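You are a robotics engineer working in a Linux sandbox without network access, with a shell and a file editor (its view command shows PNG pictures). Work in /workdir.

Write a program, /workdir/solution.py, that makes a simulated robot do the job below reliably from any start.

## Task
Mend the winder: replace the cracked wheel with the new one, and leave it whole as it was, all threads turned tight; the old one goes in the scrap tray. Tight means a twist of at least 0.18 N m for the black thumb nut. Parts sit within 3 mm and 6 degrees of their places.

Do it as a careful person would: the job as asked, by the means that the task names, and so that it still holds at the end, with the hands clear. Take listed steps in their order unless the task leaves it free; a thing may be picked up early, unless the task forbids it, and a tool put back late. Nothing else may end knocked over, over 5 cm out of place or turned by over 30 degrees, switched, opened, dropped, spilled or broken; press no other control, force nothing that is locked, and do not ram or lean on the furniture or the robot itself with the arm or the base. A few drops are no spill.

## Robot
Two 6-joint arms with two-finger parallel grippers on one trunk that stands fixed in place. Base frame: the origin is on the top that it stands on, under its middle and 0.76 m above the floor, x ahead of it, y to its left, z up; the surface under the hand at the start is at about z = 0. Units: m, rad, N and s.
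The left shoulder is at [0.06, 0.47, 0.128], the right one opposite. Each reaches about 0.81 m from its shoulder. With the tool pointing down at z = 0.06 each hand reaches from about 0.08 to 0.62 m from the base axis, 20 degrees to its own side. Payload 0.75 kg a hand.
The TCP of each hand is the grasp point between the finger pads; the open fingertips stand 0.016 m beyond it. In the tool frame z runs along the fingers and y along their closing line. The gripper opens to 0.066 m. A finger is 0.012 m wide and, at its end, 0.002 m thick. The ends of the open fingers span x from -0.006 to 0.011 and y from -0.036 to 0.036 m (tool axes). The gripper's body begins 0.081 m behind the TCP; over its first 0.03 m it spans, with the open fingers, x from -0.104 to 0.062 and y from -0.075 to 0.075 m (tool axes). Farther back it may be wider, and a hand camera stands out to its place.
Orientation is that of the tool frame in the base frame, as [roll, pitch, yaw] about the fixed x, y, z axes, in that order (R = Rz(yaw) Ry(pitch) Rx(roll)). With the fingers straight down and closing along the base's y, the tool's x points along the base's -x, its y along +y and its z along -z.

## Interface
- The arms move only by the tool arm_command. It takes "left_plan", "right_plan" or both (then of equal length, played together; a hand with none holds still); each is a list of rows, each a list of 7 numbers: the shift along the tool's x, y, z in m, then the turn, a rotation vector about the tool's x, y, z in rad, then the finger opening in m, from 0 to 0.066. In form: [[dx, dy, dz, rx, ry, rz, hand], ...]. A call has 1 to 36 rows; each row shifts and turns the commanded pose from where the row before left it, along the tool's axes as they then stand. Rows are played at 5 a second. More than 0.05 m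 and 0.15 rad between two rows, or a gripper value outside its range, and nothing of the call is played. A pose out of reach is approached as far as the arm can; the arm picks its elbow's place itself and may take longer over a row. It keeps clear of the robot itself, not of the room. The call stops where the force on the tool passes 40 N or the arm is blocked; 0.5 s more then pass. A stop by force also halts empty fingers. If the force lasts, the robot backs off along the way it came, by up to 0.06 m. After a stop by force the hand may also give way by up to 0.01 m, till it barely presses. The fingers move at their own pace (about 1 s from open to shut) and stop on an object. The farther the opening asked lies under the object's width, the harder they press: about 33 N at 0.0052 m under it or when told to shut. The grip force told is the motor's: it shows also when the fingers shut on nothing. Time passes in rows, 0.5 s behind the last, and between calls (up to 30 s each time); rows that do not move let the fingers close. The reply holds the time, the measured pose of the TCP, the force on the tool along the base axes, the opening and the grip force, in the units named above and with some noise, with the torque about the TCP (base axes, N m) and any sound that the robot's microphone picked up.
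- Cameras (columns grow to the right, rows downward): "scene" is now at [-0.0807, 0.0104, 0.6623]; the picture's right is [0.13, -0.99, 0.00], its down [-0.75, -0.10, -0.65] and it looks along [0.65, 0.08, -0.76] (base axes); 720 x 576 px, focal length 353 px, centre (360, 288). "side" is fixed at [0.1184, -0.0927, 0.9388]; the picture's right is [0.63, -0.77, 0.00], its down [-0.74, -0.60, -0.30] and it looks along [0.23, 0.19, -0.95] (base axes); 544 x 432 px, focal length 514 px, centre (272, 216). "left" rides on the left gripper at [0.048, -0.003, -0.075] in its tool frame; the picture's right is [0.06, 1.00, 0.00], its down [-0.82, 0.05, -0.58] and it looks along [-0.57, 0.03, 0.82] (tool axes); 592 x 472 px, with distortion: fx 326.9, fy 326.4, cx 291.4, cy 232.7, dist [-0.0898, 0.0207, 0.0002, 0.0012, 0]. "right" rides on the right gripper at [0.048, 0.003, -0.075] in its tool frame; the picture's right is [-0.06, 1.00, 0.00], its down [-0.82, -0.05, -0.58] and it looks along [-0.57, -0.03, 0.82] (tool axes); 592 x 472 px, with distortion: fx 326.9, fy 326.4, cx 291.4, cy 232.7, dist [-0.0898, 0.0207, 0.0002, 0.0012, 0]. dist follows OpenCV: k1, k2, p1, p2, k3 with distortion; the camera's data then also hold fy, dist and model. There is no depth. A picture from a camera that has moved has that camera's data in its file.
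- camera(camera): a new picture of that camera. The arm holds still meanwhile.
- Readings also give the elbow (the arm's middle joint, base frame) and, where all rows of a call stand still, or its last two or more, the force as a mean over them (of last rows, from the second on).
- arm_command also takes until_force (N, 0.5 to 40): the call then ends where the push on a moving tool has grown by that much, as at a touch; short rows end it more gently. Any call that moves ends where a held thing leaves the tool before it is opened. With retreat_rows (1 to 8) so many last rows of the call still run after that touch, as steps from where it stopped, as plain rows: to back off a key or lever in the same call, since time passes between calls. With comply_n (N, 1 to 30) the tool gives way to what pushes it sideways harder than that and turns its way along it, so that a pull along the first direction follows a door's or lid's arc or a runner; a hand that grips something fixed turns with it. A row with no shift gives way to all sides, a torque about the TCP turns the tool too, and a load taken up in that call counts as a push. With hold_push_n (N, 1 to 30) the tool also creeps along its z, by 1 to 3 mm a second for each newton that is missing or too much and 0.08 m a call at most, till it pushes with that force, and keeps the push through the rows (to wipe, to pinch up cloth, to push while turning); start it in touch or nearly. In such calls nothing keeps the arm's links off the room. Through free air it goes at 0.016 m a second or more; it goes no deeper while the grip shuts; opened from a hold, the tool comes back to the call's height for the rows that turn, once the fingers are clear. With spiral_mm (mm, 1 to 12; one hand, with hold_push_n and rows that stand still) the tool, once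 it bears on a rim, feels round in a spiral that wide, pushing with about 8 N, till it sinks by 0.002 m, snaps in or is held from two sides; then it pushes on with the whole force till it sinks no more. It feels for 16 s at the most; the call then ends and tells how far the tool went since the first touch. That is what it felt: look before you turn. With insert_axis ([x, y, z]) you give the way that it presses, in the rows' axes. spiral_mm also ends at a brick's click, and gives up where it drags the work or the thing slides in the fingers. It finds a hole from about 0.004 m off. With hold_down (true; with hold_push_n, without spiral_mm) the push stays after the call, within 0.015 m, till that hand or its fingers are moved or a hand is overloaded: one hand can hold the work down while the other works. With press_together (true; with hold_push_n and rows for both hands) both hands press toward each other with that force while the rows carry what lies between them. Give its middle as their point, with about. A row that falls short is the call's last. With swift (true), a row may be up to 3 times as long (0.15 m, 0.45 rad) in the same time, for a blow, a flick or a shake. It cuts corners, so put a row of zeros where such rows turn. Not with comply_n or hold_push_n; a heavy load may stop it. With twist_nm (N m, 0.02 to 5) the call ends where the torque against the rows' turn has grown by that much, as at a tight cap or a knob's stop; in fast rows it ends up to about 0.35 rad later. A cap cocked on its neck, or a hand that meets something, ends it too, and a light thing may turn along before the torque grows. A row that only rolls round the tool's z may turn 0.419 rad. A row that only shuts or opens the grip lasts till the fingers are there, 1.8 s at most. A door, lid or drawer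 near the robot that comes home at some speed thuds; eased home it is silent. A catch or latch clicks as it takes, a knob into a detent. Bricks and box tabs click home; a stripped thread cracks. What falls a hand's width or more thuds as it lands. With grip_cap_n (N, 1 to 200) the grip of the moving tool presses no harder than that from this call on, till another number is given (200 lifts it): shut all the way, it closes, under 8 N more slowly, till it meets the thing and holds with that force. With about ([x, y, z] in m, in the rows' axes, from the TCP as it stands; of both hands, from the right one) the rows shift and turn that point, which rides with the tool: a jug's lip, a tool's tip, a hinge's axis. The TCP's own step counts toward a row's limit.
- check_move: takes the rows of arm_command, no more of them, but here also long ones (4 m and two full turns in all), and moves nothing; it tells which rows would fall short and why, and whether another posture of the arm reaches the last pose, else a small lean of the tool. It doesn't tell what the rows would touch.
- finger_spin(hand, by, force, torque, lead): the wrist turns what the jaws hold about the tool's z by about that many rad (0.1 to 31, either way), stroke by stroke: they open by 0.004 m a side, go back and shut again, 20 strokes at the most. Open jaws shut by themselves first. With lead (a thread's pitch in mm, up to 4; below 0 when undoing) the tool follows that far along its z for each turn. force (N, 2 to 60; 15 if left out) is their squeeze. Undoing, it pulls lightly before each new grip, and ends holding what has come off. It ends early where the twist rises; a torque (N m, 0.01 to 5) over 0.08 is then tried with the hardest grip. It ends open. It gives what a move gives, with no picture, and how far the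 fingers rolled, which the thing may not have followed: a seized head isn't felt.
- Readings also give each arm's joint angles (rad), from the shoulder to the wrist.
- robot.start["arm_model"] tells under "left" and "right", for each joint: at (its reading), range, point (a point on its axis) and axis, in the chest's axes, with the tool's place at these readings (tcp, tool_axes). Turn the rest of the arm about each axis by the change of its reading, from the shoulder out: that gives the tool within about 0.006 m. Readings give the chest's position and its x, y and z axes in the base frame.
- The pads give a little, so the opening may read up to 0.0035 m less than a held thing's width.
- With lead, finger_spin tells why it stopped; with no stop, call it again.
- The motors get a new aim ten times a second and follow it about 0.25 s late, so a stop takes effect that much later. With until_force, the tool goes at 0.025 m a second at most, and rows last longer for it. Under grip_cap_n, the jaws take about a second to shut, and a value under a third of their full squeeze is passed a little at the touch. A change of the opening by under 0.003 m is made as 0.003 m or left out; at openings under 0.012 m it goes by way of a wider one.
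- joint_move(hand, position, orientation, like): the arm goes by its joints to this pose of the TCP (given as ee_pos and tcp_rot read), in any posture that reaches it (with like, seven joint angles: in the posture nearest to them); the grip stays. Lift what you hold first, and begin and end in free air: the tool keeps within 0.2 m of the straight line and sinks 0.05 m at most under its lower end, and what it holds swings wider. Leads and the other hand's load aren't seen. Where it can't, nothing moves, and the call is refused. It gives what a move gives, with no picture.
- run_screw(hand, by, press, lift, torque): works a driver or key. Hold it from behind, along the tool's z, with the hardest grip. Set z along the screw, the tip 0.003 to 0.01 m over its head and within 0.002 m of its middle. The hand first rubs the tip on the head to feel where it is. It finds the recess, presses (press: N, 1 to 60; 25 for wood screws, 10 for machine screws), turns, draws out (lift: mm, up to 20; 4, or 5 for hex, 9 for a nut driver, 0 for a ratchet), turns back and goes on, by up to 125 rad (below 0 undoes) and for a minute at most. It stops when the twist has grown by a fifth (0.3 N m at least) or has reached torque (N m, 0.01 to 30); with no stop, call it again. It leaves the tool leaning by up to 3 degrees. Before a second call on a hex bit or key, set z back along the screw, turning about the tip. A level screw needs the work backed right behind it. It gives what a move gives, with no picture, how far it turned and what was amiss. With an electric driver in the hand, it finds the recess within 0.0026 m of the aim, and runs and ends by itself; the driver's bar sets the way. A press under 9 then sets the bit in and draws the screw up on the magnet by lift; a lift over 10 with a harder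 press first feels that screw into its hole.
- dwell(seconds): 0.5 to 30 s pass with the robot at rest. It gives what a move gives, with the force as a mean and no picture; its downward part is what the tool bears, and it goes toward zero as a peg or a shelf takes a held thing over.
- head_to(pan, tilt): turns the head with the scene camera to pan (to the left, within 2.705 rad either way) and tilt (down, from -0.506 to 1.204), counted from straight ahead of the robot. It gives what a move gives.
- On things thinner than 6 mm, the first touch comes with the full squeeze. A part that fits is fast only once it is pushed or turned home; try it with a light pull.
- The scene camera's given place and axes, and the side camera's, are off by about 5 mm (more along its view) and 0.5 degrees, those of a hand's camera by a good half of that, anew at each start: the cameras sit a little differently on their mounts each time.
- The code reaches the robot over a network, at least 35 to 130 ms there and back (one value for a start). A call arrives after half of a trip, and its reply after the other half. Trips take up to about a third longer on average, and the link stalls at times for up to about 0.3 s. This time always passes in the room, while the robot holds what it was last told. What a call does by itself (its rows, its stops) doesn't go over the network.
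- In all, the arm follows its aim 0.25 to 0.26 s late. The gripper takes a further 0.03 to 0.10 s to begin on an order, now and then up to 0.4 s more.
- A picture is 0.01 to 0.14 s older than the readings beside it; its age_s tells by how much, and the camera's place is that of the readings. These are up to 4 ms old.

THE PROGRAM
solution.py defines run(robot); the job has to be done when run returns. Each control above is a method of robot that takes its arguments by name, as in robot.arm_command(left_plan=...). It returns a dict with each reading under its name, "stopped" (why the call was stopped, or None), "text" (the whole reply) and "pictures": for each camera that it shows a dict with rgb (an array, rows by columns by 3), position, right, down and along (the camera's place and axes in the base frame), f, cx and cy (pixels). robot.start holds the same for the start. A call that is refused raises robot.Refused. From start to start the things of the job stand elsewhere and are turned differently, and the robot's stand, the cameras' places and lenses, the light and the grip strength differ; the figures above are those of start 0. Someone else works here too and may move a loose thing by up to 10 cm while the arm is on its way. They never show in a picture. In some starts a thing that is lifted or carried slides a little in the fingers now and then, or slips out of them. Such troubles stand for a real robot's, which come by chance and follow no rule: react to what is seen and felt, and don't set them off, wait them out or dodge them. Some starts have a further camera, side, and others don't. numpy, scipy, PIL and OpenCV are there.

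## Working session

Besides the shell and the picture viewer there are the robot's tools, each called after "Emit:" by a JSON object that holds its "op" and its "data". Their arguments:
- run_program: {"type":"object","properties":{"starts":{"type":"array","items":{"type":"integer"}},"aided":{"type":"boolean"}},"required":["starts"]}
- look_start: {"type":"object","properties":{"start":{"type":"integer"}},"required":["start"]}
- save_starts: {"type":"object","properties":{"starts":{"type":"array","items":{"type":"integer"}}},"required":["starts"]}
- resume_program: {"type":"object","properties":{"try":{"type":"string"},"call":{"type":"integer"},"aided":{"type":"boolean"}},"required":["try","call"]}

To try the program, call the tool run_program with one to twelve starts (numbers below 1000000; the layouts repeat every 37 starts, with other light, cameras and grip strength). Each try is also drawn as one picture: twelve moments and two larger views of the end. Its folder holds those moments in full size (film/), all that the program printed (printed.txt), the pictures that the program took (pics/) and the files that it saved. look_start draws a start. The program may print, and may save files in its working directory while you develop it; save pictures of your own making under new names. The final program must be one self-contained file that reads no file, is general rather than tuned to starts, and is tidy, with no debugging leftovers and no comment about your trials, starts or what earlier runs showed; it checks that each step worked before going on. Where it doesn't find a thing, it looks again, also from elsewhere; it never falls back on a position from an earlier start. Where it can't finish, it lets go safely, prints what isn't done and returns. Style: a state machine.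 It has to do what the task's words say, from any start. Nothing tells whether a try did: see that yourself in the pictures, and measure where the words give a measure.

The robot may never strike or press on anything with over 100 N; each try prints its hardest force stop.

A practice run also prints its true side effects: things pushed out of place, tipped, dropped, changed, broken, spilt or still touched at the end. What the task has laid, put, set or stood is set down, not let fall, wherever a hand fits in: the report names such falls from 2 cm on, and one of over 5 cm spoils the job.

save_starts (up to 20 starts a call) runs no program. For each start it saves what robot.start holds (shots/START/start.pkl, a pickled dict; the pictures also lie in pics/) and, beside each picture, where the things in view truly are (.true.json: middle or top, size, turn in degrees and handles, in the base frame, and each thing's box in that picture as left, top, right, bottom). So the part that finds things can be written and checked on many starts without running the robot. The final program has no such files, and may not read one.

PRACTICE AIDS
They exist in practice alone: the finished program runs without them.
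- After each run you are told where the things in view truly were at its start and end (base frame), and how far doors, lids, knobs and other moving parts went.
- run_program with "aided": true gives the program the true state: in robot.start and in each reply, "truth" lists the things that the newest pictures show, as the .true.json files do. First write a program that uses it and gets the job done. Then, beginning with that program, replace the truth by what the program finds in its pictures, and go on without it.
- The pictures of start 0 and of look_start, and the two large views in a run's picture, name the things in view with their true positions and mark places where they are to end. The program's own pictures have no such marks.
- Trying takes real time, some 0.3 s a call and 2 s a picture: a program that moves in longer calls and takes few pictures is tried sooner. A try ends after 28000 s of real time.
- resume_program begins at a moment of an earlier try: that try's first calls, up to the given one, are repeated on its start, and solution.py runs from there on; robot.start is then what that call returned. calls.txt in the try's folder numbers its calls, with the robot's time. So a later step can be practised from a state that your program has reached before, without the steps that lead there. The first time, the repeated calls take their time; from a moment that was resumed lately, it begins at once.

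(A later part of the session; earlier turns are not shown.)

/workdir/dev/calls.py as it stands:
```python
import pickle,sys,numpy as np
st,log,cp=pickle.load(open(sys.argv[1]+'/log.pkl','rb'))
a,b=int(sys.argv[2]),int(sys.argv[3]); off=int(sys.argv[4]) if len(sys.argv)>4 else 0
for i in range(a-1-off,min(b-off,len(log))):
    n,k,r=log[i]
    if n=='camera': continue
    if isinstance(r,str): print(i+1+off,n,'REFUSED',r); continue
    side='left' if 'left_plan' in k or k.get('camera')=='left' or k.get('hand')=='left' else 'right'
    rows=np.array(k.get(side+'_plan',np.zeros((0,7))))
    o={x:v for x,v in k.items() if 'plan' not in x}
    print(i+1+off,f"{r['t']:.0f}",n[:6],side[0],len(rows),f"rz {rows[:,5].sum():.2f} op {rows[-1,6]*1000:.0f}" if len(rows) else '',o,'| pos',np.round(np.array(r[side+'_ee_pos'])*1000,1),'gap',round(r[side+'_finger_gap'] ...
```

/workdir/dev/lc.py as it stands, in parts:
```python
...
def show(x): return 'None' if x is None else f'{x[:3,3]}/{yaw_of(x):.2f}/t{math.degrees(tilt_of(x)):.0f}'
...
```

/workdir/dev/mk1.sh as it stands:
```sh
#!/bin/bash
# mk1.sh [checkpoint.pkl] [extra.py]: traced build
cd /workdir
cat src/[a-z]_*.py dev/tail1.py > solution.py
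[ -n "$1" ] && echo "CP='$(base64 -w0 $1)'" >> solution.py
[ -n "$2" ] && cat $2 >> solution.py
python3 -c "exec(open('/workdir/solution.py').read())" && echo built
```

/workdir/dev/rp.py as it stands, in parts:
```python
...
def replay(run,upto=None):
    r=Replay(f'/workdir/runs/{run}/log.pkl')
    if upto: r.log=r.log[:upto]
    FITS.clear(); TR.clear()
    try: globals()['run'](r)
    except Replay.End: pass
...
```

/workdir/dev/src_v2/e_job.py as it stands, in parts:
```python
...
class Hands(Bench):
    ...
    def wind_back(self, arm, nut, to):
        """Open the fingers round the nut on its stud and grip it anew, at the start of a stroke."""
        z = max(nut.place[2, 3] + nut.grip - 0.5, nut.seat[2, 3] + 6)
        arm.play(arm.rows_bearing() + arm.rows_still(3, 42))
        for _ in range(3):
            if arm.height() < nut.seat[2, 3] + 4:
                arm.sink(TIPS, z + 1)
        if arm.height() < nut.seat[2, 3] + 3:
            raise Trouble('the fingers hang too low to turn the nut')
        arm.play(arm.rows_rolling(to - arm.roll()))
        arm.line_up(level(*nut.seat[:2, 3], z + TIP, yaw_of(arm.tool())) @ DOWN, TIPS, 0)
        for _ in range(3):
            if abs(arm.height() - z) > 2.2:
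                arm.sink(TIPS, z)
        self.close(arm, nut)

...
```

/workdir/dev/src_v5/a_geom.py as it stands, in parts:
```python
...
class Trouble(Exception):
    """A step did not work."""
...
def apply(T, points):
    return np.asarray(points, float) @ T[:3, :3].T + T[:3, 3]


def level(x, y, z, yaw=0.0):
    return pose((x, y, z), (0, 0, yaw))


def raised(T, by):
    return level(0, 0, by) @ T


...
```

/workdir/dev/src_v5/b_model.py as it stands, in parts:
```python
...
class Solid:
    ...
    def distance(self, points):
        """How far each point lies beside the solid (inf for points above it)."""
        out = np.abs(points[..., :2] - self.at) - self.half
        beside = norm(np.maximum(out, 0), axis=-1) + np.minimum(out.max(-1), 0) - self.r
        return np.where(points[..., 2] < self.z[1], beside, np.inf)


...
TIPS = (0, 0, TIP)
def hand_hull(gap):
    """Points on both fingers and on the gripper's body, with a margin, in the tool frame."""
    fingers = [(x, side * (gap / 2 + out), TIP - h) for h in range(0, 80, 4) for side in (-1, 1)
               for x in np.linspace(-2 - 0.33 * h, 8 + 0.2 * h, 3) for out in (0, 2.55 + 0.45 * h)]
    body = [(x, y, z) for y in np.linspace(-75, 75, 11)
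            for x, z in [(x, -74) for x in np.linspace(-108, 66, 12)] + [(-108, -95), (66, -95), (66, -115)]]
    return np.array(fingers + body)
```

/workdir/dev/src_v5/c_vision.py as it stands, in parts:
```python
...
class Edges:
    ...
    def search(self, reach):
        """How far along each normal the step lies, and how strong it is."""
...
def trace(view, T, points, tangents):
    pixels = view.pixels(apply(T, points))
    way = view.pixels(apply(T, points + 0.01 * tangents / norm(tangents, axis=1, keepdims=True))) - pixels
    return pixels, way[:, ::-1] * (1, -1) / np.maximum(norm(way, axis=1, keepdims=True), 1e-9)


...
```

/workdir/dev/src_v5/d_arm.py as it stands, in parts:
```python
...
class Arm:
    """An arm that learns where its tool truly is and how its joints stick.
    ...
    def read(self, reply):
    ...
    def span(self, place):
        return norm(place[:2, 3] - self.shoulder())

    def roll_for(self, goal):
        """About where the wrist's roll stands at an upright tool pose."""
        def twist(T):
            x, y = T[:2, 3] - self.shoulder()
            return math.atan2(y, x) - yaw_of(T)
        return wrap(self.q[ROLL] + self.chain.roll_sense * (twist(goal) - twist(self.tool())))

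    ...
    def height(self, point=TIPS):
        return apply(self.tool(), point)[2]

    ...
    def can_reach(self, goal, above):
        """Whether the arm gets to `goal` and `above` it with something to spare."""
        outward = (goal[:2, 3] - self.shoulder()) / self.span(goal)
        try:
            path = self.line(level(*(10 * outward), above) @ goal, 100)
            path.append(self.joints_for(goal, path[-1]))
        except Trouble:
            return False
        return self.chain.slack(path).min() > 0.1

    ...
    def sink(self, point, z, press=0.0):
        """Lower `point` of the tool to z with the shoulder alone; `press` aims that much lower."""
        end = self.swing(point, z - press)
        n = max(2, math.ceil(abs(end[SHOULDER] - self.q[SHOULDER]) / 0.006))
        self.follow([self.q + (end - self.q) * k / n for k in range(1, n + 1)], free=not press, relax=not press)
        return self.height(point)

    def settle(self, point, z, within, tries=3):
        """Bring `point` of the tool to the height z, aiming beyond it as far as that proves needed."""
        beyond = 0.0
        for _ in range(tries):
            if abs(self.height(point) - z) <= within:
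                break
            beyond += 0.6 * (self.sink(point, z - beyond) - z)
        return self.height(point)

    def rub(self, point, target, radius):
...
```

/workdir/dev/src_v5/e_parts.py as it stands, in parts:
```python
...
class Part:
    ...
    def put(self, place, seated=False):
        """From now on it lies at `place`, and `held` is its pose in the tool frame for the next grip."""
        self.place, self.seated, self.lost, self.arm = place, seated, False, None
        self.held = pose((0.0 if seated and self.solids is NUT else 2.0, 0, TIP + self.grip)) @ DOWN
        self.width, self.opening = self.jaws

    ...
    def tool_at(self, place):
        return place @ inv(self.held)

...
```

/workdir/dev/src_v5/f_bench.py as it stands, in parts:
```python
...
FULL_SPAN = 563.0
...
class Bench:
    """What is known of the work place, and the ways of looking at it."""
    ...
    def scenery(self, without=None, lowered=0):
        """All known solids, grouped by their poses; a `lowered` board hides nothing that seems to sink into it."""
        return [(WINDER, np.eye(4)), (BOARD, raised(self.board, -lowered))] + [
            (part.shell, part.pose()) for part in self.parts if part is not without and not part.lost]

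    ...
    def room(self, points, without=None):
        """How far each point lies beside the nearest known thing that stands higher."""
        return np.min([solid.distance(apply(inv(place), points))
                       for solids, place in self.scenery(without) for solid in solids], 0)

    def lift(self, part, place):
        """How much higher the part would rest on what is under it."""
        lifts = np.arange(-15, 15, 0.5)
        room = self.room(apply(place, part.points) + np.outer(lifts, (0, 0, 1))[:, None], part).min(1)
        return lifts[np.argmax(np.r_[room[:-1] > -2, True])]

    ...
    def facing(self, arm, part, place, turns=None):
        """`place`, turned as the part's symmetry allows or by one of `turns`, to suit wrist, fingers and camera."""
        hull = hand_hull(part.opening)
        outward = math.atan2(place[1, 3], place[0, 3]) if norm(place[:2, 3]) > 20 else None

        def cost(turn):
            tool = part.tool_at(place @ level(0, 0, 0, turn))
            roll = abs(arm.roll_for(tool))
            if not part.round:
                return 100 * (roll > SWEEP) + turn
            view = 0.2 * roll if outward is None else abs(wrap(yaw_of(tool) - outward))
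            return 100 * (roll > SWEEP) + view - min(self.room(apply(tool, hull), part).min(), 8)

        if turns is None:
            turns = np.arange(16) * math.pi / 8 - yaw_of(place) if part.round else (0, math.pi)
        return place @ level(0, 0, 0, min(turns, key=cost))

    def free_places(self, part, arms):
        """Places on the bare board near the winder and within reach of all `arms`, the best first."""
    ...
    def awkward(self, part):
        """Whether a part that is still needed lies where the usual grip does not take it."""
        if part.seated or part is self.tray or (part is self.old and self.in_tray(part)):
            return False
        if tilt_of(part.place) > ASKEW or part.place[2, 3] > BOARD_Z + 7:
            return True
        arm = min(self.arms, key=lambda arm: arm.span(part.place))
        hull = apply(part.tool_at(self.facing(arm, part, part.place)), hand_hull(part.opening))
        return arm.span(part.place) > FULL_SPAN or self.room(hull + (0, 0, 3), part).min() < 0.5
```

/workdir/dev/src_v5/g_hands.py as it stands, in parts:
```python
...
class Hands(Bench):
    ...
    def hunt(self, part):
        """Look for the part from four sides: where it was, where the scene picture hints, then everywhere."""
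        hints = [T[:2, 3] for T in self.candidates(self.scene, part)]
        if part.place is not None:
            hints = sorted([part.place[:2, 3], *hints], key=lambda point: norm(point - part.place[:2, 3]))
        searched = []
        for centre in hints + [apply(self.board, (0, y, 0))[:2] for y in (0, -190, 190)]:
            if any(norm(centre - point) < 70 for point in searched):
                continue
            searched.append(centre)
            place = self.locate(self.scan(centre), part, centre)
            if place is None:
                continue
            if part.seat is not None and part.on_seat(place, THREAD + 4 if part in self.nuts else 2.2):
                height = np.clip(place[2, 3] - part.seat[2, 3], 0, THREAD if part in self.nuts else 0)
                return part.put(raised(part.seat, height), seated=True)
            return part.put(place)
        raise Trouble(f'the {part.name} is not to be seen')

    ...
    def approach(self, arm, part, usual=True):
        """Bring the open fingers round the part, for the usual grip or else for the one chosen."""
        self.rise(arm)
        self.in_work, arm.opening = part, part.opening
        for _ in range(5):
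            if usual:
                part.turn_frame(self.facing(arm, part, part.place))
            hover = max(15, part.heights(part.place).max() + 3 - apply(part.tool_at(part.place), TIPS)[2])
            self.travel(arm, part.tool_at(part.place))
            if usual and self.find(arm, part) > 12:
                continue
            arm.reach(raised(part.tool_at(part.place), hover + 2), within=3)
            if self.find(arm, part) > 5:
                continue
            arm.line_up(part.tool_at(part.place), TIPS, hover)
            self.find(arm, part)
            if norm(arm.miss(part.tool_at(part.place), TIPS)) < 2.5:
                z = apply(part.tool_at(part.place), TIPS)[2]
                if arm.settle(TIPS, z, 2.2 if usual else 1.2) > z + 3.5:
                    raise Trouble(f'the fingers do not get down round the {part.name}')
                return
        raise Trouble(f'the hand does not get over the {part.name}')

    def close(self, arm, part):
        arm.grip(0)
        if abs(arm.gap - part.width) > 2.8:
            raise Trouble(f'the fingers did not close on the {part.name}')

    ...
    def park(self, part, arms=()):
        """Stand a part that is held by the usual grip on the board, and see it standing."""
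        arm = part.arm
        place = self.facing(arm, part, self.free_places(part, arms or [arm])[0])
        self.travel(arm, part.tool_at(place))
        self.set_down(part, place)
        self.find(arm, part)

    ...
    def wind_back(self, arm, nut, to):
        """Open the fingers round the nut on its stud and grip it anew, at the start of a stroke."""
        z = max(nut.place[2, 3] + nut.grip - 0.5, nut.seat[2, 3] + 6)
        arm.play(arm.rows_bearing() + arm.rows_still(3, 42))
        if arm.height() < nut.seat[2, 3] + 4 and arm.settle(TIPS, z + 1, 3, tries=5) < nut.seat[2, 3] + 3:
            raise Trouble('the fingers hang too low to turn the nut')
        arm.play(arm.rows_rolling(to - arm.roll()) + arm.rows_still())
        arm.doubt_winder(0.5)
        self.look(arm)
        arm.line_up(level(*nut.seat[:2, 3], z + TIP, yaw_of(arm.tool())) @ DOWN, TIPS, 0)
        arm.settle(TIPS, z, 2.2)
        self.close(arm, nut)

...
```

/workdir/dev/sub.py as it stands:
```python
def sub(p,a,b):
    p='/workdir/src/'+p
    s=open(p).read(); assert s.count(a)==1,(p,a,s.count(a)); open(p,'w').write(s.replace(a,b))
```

```bash
cd /workdir; python3 dev/calls.py runs/025_start107 20 47 2>&1 | cut -c1-150 | head -40;  python3 dev/calls.py runs/025_start107 84 116 2>&1 | cut -c1-150 | head -40
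```

```text
20 43 arm_co l 8 rz -0.00 op 36 {} | pos [355.4   6.1  83.9] gap 35.9 F 0.1 M 0.02 roll 1.021 
21 44 arm_co l 4 rz -0.00 op 42 {} | pos [355.7   5.8  84.4] gap 42.2 F 0.0 M 0.02 roll 1.021 
22 47 arm_co l 11 rz 3.82 op 42 {} | pos [356.4   5.3  84.7] gap 42.2 F 0.1 M -0.03 roll -2.794 
24 49 arm_co l 3 rz 0.00 op 0 {} | pos [356.3   5.8  84.9] gap 25.9 F 32.7 M 0.03 roll -2.798 
25 53 arm_co l 17 rz -5.60 op 0 {} | pos [356.4   5.8  86. ] gap 25.9 F 32.7 M -0.05 roll 2.794 
26 54 arm_co l 4 rz 0.01 op 42 {} | pos [356.4   5.6  86.3] gap 41.8 F 0.2 M -0.04 roll 2.794 
27 58 arm_co l 15 rz 5.59 op 42 {} | pos [356.8   4.7  89.7] gap 41.8 F 0.1 M 0.03 roll -2.796 
29 60 arm_co l 7 rz -0.00 op 42 {} | pos [356.1   4.9  90.5] gap 41.8 F 0.0 M 0.0 roll -2.796 
30 62 arm_co l 8 rz -0.01 op 42 {} | pos [357.9   5.6  87.8] gap 41.8 F 0.1 M 0.02 roll -2.798 
31 64 arm_co l 7 rz 0.00 op 42 {} | pos [357.5   3.9  91.7] gap 41.8 F 0.1 M 0.02 roll -2.798 
32 67 arm_co l 8 rz 0.00 op 42 {} | pos [357.    3.6  87.7] gap 41.8 F 0.2 M 0.0 roll -2.796 
33 69 arm_co l 7 rz -0.00 op 42 {} | pos [358.6   5.3  88.2] gap 41.8 F 0.0 M 0.0 roll -2.796 
34 71 arm_co l 7 rz 0.00 op 42 {} | pos [356.1   5.3  87.1] gap 41.8 F 0.0 M 0.03 roll -2.796 
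35 72 arm_co l 5 rz -0.00 op 42 {} | pos [356.4   5.5  85.8] gap 41.8 F 0.0 M -0.02 roll -2.796 
36 74 arm_co l 3 rz 0.00 op 0 {} | pos [356.9   5.7  85.8] gap 25.9 F 33.4 M 0.02 roll -2.796 
37 78 arm_co l 17 rz -5.60 op 0 {} | pos [356.3   5.7  87.1] gap 25.9 F 32.4 M -0.05 roll 2.798 
38 80 arm_co l 4 rz 0.00 op 42 {} | pos [356.5   5.9  87.2] gap 41.8 F 0.0 M 0.01 roll 2.798 
39 83 arm_co l 15 rz 5.60 op 42 {} | pos [357.    5.5  87.2] gap 41.8 F 0.0 M 0.0 roll -2.794 
41 85 arm_co l 5 rz -0.00 op 42 {} | pos [356.7   6.   79.9] gap 41.8 F 0.1 M -0.03 roll -2.8 
42 87 arm_co l 5 rz 0.00 op 42 {} | pos [356.3   7.1  79.6] gap 41.8 F 0.1 M 0.02 roll -2.8 
43 88 arm_co l 6 rz 0.00 op 42 {} | pos [356.3   7.2  92.3] gap 41.8 F 0.0 M -0.02 roll -2.8 
44 90 arm_co l 3 rz 0.00 op 0 {} | pos [355.7   6.6  92.6] gap 25.5 F 32.7 M 0.01 roll -2.8 
45 93 arm_co l 17 rz -5.59 op 0 {} | pos [355.5   5.1 101. ] gap 0.0 F 25.9 M 0.01 roll 0.267 stopped in row 9 (left hand): the held thing left the to
46 94 arm_co l 3 rz 0.00 op 28 {} | pos [354.8   5.9  98.6] gap 28.1 F 0.1 M 0.04 roll 0.26 
47 96 arm_co l 5 rz 0.01 op 28 {} | pos [354.2   6.6 103. ] gap 28.1 F 0.1 M 0.01 roll 0.255 
85 188 arm_co l 3 rz 0.00 op 0 {} | pos [356.6   5.7  85.5] gap 25.5 F 33.2 M -0.02 roll -2.805 
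86 192 arm_co l 17 rz -5.60 op 0 {} | pos [356.4   5.5  86.6] gap 25.2 F 32.6 M -0.05 roll 2.791 
87 194 arm_co l 4 rz 0.00 op 42 {} | pos [356.9   5.1  85.1] gap 42.2 F 0.1 M 0.02 roll 2.791 
88 197 arm_co l 15 rz 5.60 op 42 {} | pos [356.8   4.2  88.7] gap 42.2 F 0.1 M 0.08 roll -2.8 
90 200 arm_co l 7 rz -0.00 op 42 {} | pos [357.1   3.8  90.3] gap 42.2 F 0.1 M -0.01 roll -2.8 
91 202 arm_co l 7 rz -0.00 op 42 {} | pos [355.6   6.   77.8] gap 42.2 F 0.1 M 0.04 roll -2.8 
92 204 arm_co l 8 rz 0.00 op 42 {} | pos [355.9   5.2  83.4] gap 42.2 F 0.1 M -0.02 roll -2.8 
93 206 arm_co l 3 rz 0.00 op 0 {} | pos [356.6   6.   83.5] gap 25.5 F 32.5 M -0.03 roll -2.8 
94 210 arm_co l 17 rz -5.59 op 0 {} | pos [356.5   5.9  84.7] gap 25.5 F 33.2 M -0.06 roll 2.787 
95 211 arm_co l 4 rz 0.01 op 42 {} | pos [356.2   6.1  83.7] gap 41.4 F 0.0 M 0.01 roll 2.789 
96 215 arm_co l 15 rz 5.59 op 42 {} | pos [356.    6.4  86.6] gap 41.4 F 0.1 M 0.02 roll -2.801 
98 217 arm_co l 5 rz -0.00 op 42 {} | pos [356.    6.8  85.6] gap 41.4 F 0.1 M -0.01 roll -2.803 
99 218 arm_co l 3 rz 0.00 op 0 {} | pos [355.7   6.8  85.6] gap 25.9 F 32.9 M -0.01 roll -2.803 
100 222 arm_co l 17 rz -5.59 op 0 {} | pos [356.    7.4  87.3] gap 25.9 F 33.1 M -0.03 roll 2.786 
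101 224 arm_co l 4 rz 0.01 op 42 {} | pos [355.7   7.7  85.3] gap 41.8 F 0.0 M 0.0 roll 2.786 
102 228 arm_co l 15 rz 5.59 op 42 {} | pos [355.8   7.1  87.5] gap 41.8 F 0.1 M -0.01 roll -2.803 
104 229 arm_co l 5 rz -0.00 op 42 {} | pos [355.4   7.2  86.3] gap 41.8 F 0.0 M -0.03 roll -2.803 
105 231 arm_co l 3 rz 0.00 op 0 {} | pos [354.7   7.7  86.7] gap 25.9 F 32.9 M -0.04 roll -2.803 
106 235 arm_co l 17 rz -5.59 op 0 {} | pos [355.6   8.8  88.2] gap 25.9 F 33.0 M -0.02 roll 2.787 
107 237 arm_co l 4 rz 0.00 op 42 {} | pos [355.    9.3  84.3] gap 41.8 F 0.1 M 0.0 roll 2.787 
108 240 arm_co l 15 rz 5.59 op 42 {} | pos [355.    9.1  91.2] gap 41.8 F 0.1 M 0.04 roll -2.801 
110 243 arm_co l 7 rz -0.00 op 42 {} | pos [355.3   7.7  91.7] gap 41.8 F 0.1 M -0.01 roll -2.801 
111 244 arm_co l 5 rz -0.00 op 42 {} | pos [355.9   7.4  89.6] gap 41.8 F 0.1 M 0.01 roll -2.801 
112 246 arm_co l 5 rz 0.00 op 42 {} | pos [356.    7.7  82.6] gap 41.8 F 0.1 M 0.0 roll -2.801 
113 248 arm_co l 5 rz 0.00 op 42 {} | pos [355.6   8.5  81.7] gap 41.8 F 0.0 M 0.02 roll -2.801 
114 249 arm_co l 3 rz 0.00 op 0 {} | pos [354.6   7.9  80.4] gap 25.5 F 32.7 M 0.01 roll -2.801 
115 253 arm_co l 17 rz -5.59 op 0 {} | pos [355.    7.6  91.7] gap 25.5 F 33.4 M -0.05 roll 2.784 
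116 255 arm_co l 6 rz 0.01 op 0 {} | pos [354.5   8.2 107. ] gap 25.5 F 32.5 M 0.02 roll 2.78 
```

```bash
cd /workdir; cat dev/rp.py | head -40
```

```text
"""usage: from rp import *; job=replay(run, upto)"""
import sys,glob
exec(''.join(open(f).read() for f in sorted(glob.glob('/workdir/src/[a-z]_*.py')))+open('/workdir/dev/tail1.py').read(),globals())
FITS=[]
_fi=Fit.__init__
def _fi2(self,outlines,guess,doubt,reaches,start=None):
    _fi(self,outlines,guess,doubt,reaches,start); self.outlines,self.guess,self.start,self.call=outlines,guess,start,R.n(); FITS.append(self)
Fit.__init__=_fi2
def replay(run,upto=None):
    r=Replay(f'/workdir/runs/{run}/log.pkl')
    if upto: r.log=r.log[:upto]
    FITS.clear(); TR.clear()
    try: globals()['run'](r)
    except Replay.End: pass
def bright(v): return np.clip(255*(v.rgb/np.percentile(v.rgb,99.5))**0.7,0,255).astype(np.uint8)[:,:,::-1].copy()
def draw(f,S=1.5,which=('guess','start','pose'),k=0):
    view=f.outlines(f.pose)[k].view
    im=cv2.resize(bright(view),None,fx=S,fy=S,interpolation=cv2.INTER_CUBIC)
    for w,c in (('guess',(0,255,255)),('start',(255,128,0))):
        T=getattr(f,w)
        if w in which and T is not None:
            for p in f.outlines(T)[k].pixels: cv2.circle(im,tuple(np.round((p+.5)*S-.5).astype(int)),1,c,-1)
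    i=0
    for e in f.edges:
        if e.view is view and hasattr(f,'good'):
            for p,g in zip(e.pixels,f.good[i:]): cv2.circle(im,tuple(np.round((p+.5)*S-.5).astype(int)),1,(0,255,0) if g else (0,0,255),-1)
        i+=len(e)
    cv2.putText(im,f'{f.call} {f.share:.2f}/{f.count}',(5,20),0,.6,(255,255,255),2)
    return im
def sheet(ims,cols,out='/workdir/dev/a.png'):
    ims=list(ims)
    while len(ims)%cols: ims.append(ims[0]*0)
    cv2.imwrite(out,np.vstack([np.hstack(ims[i:i+cols]) for i in range(0,len(ims),cols)]))
```

```bash
cd /workdir/dev; cat > t34.py <<'EOF'
from rp import *
import rp
np.set_printoptions(precision=1, suppress=True)
a,b=int(sys.argv[2]),int(sys.argv[3])
_rt=Arm.rows_to; AIMS=[]
def rt(s,aim): AIMS.append(np.array(aim)); return _rt(s,aim)
Arm.rows_to=rt
_pl=Arm.play
def pl(s,rows):
    q0=s.q.copy(); A=np.array(AIMS) if AIMS else s.aim[None]; AIMS.clear(); fr=s.friction.copy()
    try: _pl(s,rows)
    finally:
        n=rp.R.n()
        if a<=n<=b: print(n,len(rows),f'sh: fr {fr[0,1]*1e3:.0f}±{fr[1,1]*1e3:.0f} aims',((A[:,1]-q0[1])*1e3).round().astype(int),f'moved {(s.q[1]-q0[1])*1e3:.0f} | el fr {fr[0,2]*1e3:.0f}±{fr[1,2]*1e3:.0f} aim-q {(A[-1,2]-q0[2])*1e3:.0f} moved {(s.q[2]-q0[2])*1e3:.0f} | tip {s.height():.1f} q {s.q[1]:.2f} {s.q[2]:.2f}')
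Arm.play=pl
replay(sys.argv[1],b)
EOF
python3 t34.py 025_start107 10 45
```

```text
10 6 sh: fr -1±8 aims [ 41  79 121 113] moved 112 | el fr 6±6 aim-q -140 moved -143 | tip 88.3 q 0.77 0.80
12 4 sh: fr -0±8 aims [13  5] moved 12 | el fr 5±6 aim-q 16 moved 4 | tip 79.9 q 0.78 0.80
14 4 sh: fr -2±7 aims [-40 -32] moved 0 | el fr 7±5 aim-q 64 moved 48 | tip 65.5 q 0.78 0.85
15 7 sh: fr -14±16 aims [-43 -43 -50 -56 -40] moved -18 | el fr 11±5 aim-q 11 moved 4 | tip 74.3 q 0.76 0.85
16 7 sh: fr -16±18 aims [  8   8 -36 -44 -26] moved -7 | el fr 8±4 aim-q 8 moved 9 | tip 75.9 q 0.75 0.86
17 8 sh: fr -17±19 aims [ 12  12 -35 -43 -23] moved -0 | el fr 5±4 aim-q 5 moved -5 | tip 77.7 q 0.75 0.86
18 7 sh: fr -18±20 aims [-18 -18 -18 -18 -18] moved -0 | el fr 7±4 aim-q 7 moved -3 | tip 78.7 q 0.75 0.85
20 8 sh: fr -19±20 aims [ 6 11 16 21 26  7] moved 20 | el fr 8±4 aim-q 8 moved 6 | tip 65.3 q 0.77 0.86
21 4 sh: fr -17±20 aims [-17] moved 0 | el fr 6±4 aim-q 6 moved -2 | tip 65.8 q 0.77 0.86
22 11 sh: fr -17±20 aims [-17] moved -0 | el fr 6±4 aim-q 7 moved -1 | tip 66.4 q 0.77 0.86
24 3 sh: fr -17±20 aims [-17] moved -0 | el fr 6±4 aim-q 8 moved 0 | tip 66.8 q 0.77 0.86
25 17 sh: fr -17±20 aims [-49] moved -2 | el fr 6±4 aim-q 6 moved -1 | tip 68.1 q 0.77 0.86
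26 4 sh: fr -17±20 aims [-17] moved -0 | el fr 6±4 aim-q 6 moved -0 | tip 68.3 q 0.77 0.86
27 15 sh: fr -17±20 aims [-17] moved -1 | el fr 6±4 aim-q 6 moved -10 | tip 71.7 q 0.77 0.85
29 7 sh: fr -17±20 aims [-17 -17 -17 -17 -17] moved -0 | el fr 6±4 aim-q 6 moved -3 | tip 72.4 q 0.77 0.84
30 8 sh: fr -17±20 aims [-42 -42   5  13  -7] moved 8 | el fr 6±4 aim-q 6 moved -5 | tip 69.7 q 0.78 0.84
31 7 sh: fr -16±21 aims [-16 -16 -16 -16 -16] moved -0 | el fr 8±2 aim-q 8 moved -12 | tip 73.6 q 0.78 0.83
32 8 sh: fr -18±21 aims [-42 -42   7  15  -6] moved 11 | el fr 11±1 aim-q 11 moved -7 | tip 69.7 q 0.79 0.82
33 7 sh: fr -17±21 aims [-17 -17 -17 -17 -17] moved 0 | el fr 12±1 aim-q 12 moved -2 | tip 70.2 q 0.79 0.82
34 7 sh: fr -17±21 aims [-17 -17 -17 -17 -17] moved -0 | el fr 13±1 aim-q 13 moved 5 | tip 68.9 q 0.79 0.82
35 5 sh: fr -17±21 aims [  7   9 -12] moved 4 | el fr 12±1 aim-q 12 moved -2 | tip 67.5 q 0.79 0.82
36 3 sh: fr -17±21 aims [-16] moved 0 | el fr 12±1 aim-q 15 moved -0 | tip 67.5 q 0.79 0.82
37 17 sh: fr -17±21 aims [-50] moved -2 | el fr 12±1 aim-q 12 moved 0 | tip 68.8 q 0.79 0.82
38 4 sh: fr -17±21 aims [-17] moved -0 | el fr 12±1 aim-q 12 moved -0 | tip 69.0 q 0.79 0.82
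39 15 sh: fr -17±21 aims [-17] moved 0 | el fr 12±1 aim-q 12 moved -0 | tip 69.0 q 0.79 0.82
41 5 sh: fr -17±21 aims [  8  11 -11] moved 13 | el fr 12±1 aim-q 12 moved 0 | tip 62.0 q 0.80 0.82
42 5 sh: fr -18±21 aims [-45 -50 -30] moved -5 | el fr 13±0 aim-q 13 moved 10 | tip 61.7 q 0.80 0.83
43 6 sh: fr -21±24 aims [-50 -56 -61 -38] moved -24 | el fr 11±0 aim-q 11 moved 1 | tip 74.5 q 0.77 0.83
44 3 sh: fr -19±22 aims [-14] moved 0 | el fr 10±0 aim-q 9 moved -2 | tip 74.7 q 0.77 0.83
45 17 sh: fr -19±22 aims [-53] moved -10 | el fr 10±0 aim-q 10 moved -9 | tip 83.1 q 0.76 0.82
Setback in undo_nuts: the left arm was stopped: stopped in row 9 (left hand): the held thing left the tool; the commanded pose is now the measured one.
45 3 sh: fr -19±22 aims [0] moved 0 | el fr 10±0 aim-q 0 moved 0 | tip 83.1 q 0.76 0.82
```

```bash
cd /workdir/dev; cat > t35.py <<'EOF'
import sys,re,glob,numpy as np
# sequences of sinks before a close
E=[];N=[]
for run in sorted(sum([glob.glob(f'/workdir/runs/{d}*') for d in sys.argv[1:]],[])):
    seq=[]; bad=[]
    for l in open(run+'/trace.txt'):
        if 'line_up:' in l: seq=[]; h=float(l.split()[-1])
        m=re.search(r'sink: to ([-\d.]+) at \[([-\d. ]+)\]',l)
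        if m: seq.append((float(m[1]),float(m[2].split()[2])))
        if 'close:' in l:
            z=float(re.search(r'tip \[([-\d. ]+)\]',l)[1].split()[2])
            N.append(len(seq))
            e=z-seq[0][0] if seq else h
            E.append(e)
            if abs(e)>3: bad.append(f'{l.split()[0]}:{h:.0f}>'+','.join(f'{b-seq[0][0]:.0f}' for a,b in seq)+f'={e:.1f}')
            seq=[]
    print(run.split('/')[-1],*bad)
print(np.bincount(N),np.percentile(E,[0,1,5,25,50,75,95,99,100]).round(1))
EOF
python3 t35.py 025 021
```

```text
021_start26 321:3>-4,5,-4=-4.0
021_start28
021_start32
021_start33
021_start8 56:4>2=4.5
025_start100
025_start101
025_start102
025_start103
025_start104 76:5>-4,3,3=3.4
025_start105
025_start106 307:-3>-4,-2,5=6.2 463:-2>2=3.1
025_start107 44:3>-4,-4,8=8.7 114:6>4,-3,-4=-5.6
025_start108
025_start109
025_start110
025_start111 32:5>-2=-3.8
[369 216  16  21] [-5.6 -2.3 -1.8 -0.6  0.2  1.3  2.   2.5  8.7]
```

```bash
cd /workdir/dev; sed -i 's/if abs(e)>3: bad/if len(seq)>1: bad/' t35.py; python3 t35.py 025 021; python3 t34.py 025_start106 298 308 | cut -c1-160
```

```text
021_start26 29:3>3,-3,-2=-2.0 321:3>-4,5,-4=-4.0
021_start28
021_start32 37:4>4,-2,-3=-1.4 219:12>4,-0=-0.1 419:3>3,-4,-0=-0.3
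021_start33 32:-2>-4,2,2=2.5 158:14>3,-2=-2.1 364:3>3,-3,-2=-2.3
021_start8 47:5>3,-4,-0=0.0 159:14>2,-2,-3=-2.8 247:13>3,-0=-1.0
025_start100 167:16>2,-1=-0.8 356:5>4,0=-1.3 456:2>3,-3,-1=-0.5
025_start101 50:3>-3,-2=-1.7 70:3>3,-4,-0=0.0 417:4>4,-3,-1=-0.5
025_start102 198:14>4,-0=-0.4
025_start103 31:4>2,-0=-0.3 223:15>2,0=0.7
025_start104 76:5>-4,3,3=3.4 162:19>3,-4,-0=0.0
025_start105 375:4>3,-1=-1.2 432:17>-2,1=1.2
025_start106 30:5>-4,5,-1=-0.9 50:6>6,-4,2=1.9 82:5>-3,3,-1=-0.5 119:3>-3,-2=-0.3 200:14>2,0=0.7 307:-3>-4,-2,5=6.2
025_start107 44:3>-4,-4,8=8.7 114:6>4,-3,-4=-5.6 177:2>-3,3,-1=-0.6 473:-2>-2,-1=-1.0
025_start108
025_start109
025_start110 199:18>2,-0=0.2 344:-3>-2,-1=-1.1
025_start111 426:3>2,-3,2=1.8
[369 216  16  21] [-5.6 -2.3 -1.8 -0.6  0.2  1.3  2.   2.5  8.7]
298 4 sh: fr -7±18 aims [13 16] moved -0 | el fr 0±7 aim-q 0 moved 7 | tip 68.8 q 0.81 0.79
299 1 sh: fr -7±18 aims [-7] moved -2 | el fr 0±7 aim-q 0 moved 4 | tip 68.8 q 0.81 0.79
300 3 sh: fr -7±18 aims [-5] moved 0 | el fr 0±7 aim-q -4 moved -3 | tip 69.5 q 0.81 0.79
301 4 sh: fr -7±18 aims [-7] moved -0 | el fr 0±7 aim-q 0 moved 6 | tip 67.6 q 0.81 0.79
302 6 sh: fr -7±18 aims [-7] moved -0 | el fr 0±7 aim-q -6 moved 2 | tip 67.5 q 0.81 0.80
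304 5 sh: fr -7±18 aims [-28 -30 -12] moved -4 | el fr 0±7 aim-q 0 moved 12 | tip 65.7 q 0.80 0.81
305 6 sh: fr -9±20 aims [-34 -38 -42 -22] moved -2 | el fr -6±5 aim-q -6 moved -2 | tip 67.5 q 0.80 0.81
306 5 sh: fr -12±21 aims [-39 -45 -24] moved -12 | el fr -3±6 aim-q -3 moved -3 | tip 75.3 q 0.79 0.80
307 3 sh: fr -12±20 aims [-12] moved -0 | el fr -0±4 aim-q 0 moved -2 | tip 76.2 q 0.79 0.80
308 2 sh: fr -12±20 aims [8] moved -0 | el fr -0±4 aim-q -0 moved 0 | tip 76.1 q 0.79 0.80
308 1 sh: fr -12±20 aims [9] moved 0 | el fr -0±4 aim-q -1 moved 0 | tip 76.1 q 0.79 0.80
```

```bash
cd /workdir/dev; grep -n "set_down\|let_go" ../runs/025_start103/trace.txt | head -20; cat > t36.py <<'EOF'
from rp import *
import rp
_aw=Bench.awkward
def aw(s,part):
    r=_aw(s,part)
    if r:
        arm = min(s.arms, key=lambda arm: arm.span(part.place))
        hull = apply(part.tool_at(s.facing(arm, part, part.place)), hand_hull(part.opening))+(0,0,3)
        rm=s.room(hull,part); print(rp.R.n(),part.name,show(part.place),arm.span(part.place),rm.min(),hull[rm.argmin()],show(s.board))
        for solids,place in s.scenery(part):
            for so in solids:
                d=so.distance(apply(inv(place),hull)).min()
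                if d<3: print('   ',so.name,so.at,d,show(place))
    return r
Bench.awkward=aw
replay(sys.argv[1],int(sys.argv[2]))
EOF
python3 t36.py 025_start103 244
```

```text
49:  68   149 set_down far nut [-80. 122.   9.]/2.36
52:  71   155  let_go far nut
87: 130   264 set_down near nut [ 84. 120.   9.]/0.79
90: 133   269  let_go near nut
104: 149   295 set_down bridge [-88.  26.   9.]/-1.57
107: 152   300  let_go bridge
126: 173   333 set_down cracked wheel [  2. 192.  13.]/0.79
129: 176   338  let_go cracked wheel
162: 208   400  let_go new wheel
218: 255   515   set_down bridge [ 84.  204.    9.4]/-1.57
221: 258   521    let_go bridge
250: 293   601  let_go bridge
276: 318   643 let_go far nut
358: 541   907 let_go near nut
Setback in fit_bridge: the right arm was stopped: stopped in row 9 (right hand): the held thing left the tool; the commanded pose is now the measured one.
243 bridge [-85.3  27.5   9.5]/1.56 468.4233002093286 0.4341588958916409 [-41.9   3.3  74. ] [28.  0.  0.]/-0.00
    steel (-41.0, 0) 0.4341588958916409 [0. 0. 0.]/-0.00
```

```bash
cd /workdir/dev; cat > /tmp/e2.py <<'EOF'
exec(open('/workdir/dev/sub.py').read())
sub('d_arm.py',"""    def settle(self, point, z, within, tries=3):
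        \"\"\"Bring `point` of the tool to the height z, aiming beyond it as far as that proves needed.\"\"\"
        beyond = 0.0
        for _ in range(tries):
            if abs(self.height(point) - z) <= within:
                break
            beyond += 0.6 * (self.sink(point, z - beyond) - z)
        return self.height(point)
""","""    def settle(self, z, within, tries):
        \"\"\"Bring the fingertips to the height z, aiming beyond it while they fall short; returns their miss.\"\"\"
        beyond, miss = 0.0, self.height() - z
        for k in range(tries):
            if abs(miss) <= within * (1 + k / 10):
                break
            before, miss = miss, self.sink(TIPS, z - beyond) - z
            beyond = np.clip(beyond + 0.4 * miss, -6, 6) if miss * before > 0 else 0.0
        return miss
""")
sub('g_hands.py',"""                if arm.settle(TIPS, z, 2.2 if usual else 1.2) > z + 3.5:""","""                if arm.settle(z, 2.2 if usual else 1.2, tries=5) > 3.5:""")
sub('g_hands.py',"""        if arm.height() < nut.seat[2, 3] + 4 and arm.settle(TIPS, z + 1, 3, tries=5) < nut.seat[2, 3] + 3:
            raise Trouble('the fingers hang too low to turn the nut')
""","""        if arm.height() < nut.seat[2, 3] + 4:
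            arm.settle(z + 1, 3, tries=7)
        if arm.height() < nut.seat[2, 3] + 3:
            raise Trouble(f'the fingers hang too low to turn the {nut.name}')
""")
sub('g_hands.py',"""        arm.settle(TIPS, z, 2.2)
        self.close(arm, nut)""","""        if abs(arm.settle(z, 2.2, tries=8)) > 5:
            raise Trouble(f'the fingers do not get level with the {nut.name}')
        self.close(arm, nut)""")
sub('g_hands.py',"""        place = self.facing(arm, part, self.free_places(part, arms or [arm])[0])
""","""        places = [self.facing(arm, part, place) for place in self.free_places(part, arms or [arm])[:3]]
        place = max(places, key=lambda place: min(self.finger_room(part, place), 6))
""")
sub('f_bench.py',"""    def lift(self, part, place):""","""    def finger_room(self, part, place):
        \"\"\"The least room round the open hand that takes the part at `place`.\"\"\"
        return self.room(apply(part.tool_at(place), hand_hull(part.opening)), part).min()

    def lift(self, part, place):""")
sub('f_bench.py',"""        hull = hand_hull(part.opening)
        outward =""","""        outward =""")
sub('f_bench.py',"""            tool = part.tool_at(place @ level(0, 0, 0, turn))
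            roll = abs(arm.roll_for(tool))""","""            option = place @ level(0, 0, 0, turn)
            tool = part.tool_at(option)
            roll = abs(arm.roll_for(tool))""")
sub('f_bench.py',"""view - min(self.room(apply(tool, hull), part).min(), 8)""","""view - min(self.finger_room(part, option), 8)""")
sub('f_bench.py',"""        hull = apply(part.tool_at(self.facing(arm, part, part.place)), hand_hull(part.opening))
        return arm.span(part.place) > FULL_SPAN or self.room(hull + (0, 0, 3), part).min() < 0.5""","""        room = self.finger_room(part, raised(self.facing(arm, part, part.place), 3))
        return arm.span(part.place) > FULL_SPAN or room < 0.5""")
sub('g_hands.py',"""            return part.put(place)
        raise Trouble(f'the {part.name} is not to be seen')""","""            if not part.round and place[:2, 0] @ part.place[:2, 0] < 0:
                place = place @ level(0, 0, 0, math.pi)
            return part.put(place)
        raise Trouble(f'the {part.name} is not to be seen')""")
EOF
python3 /tmp/e2.py; grep -n "settle" ../src/*.py
```

```text
../src/d_arm.py:341:    def settle(self, z, within, tries):
../src/g_hands.py:127:                if arm.settle(z, 2.2 if usual else 1.2, tries=5) > 3.5:
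../src/g_hands.py:274:            arm.settle(z + 1, 3, tries=7)
../src/g_hands.py:281:        if abs(arm.settle(z, 2.2, tries=8)) > 5:
```

```bash
cd /workdir; dev/mk1.sh
```

```text
built
```

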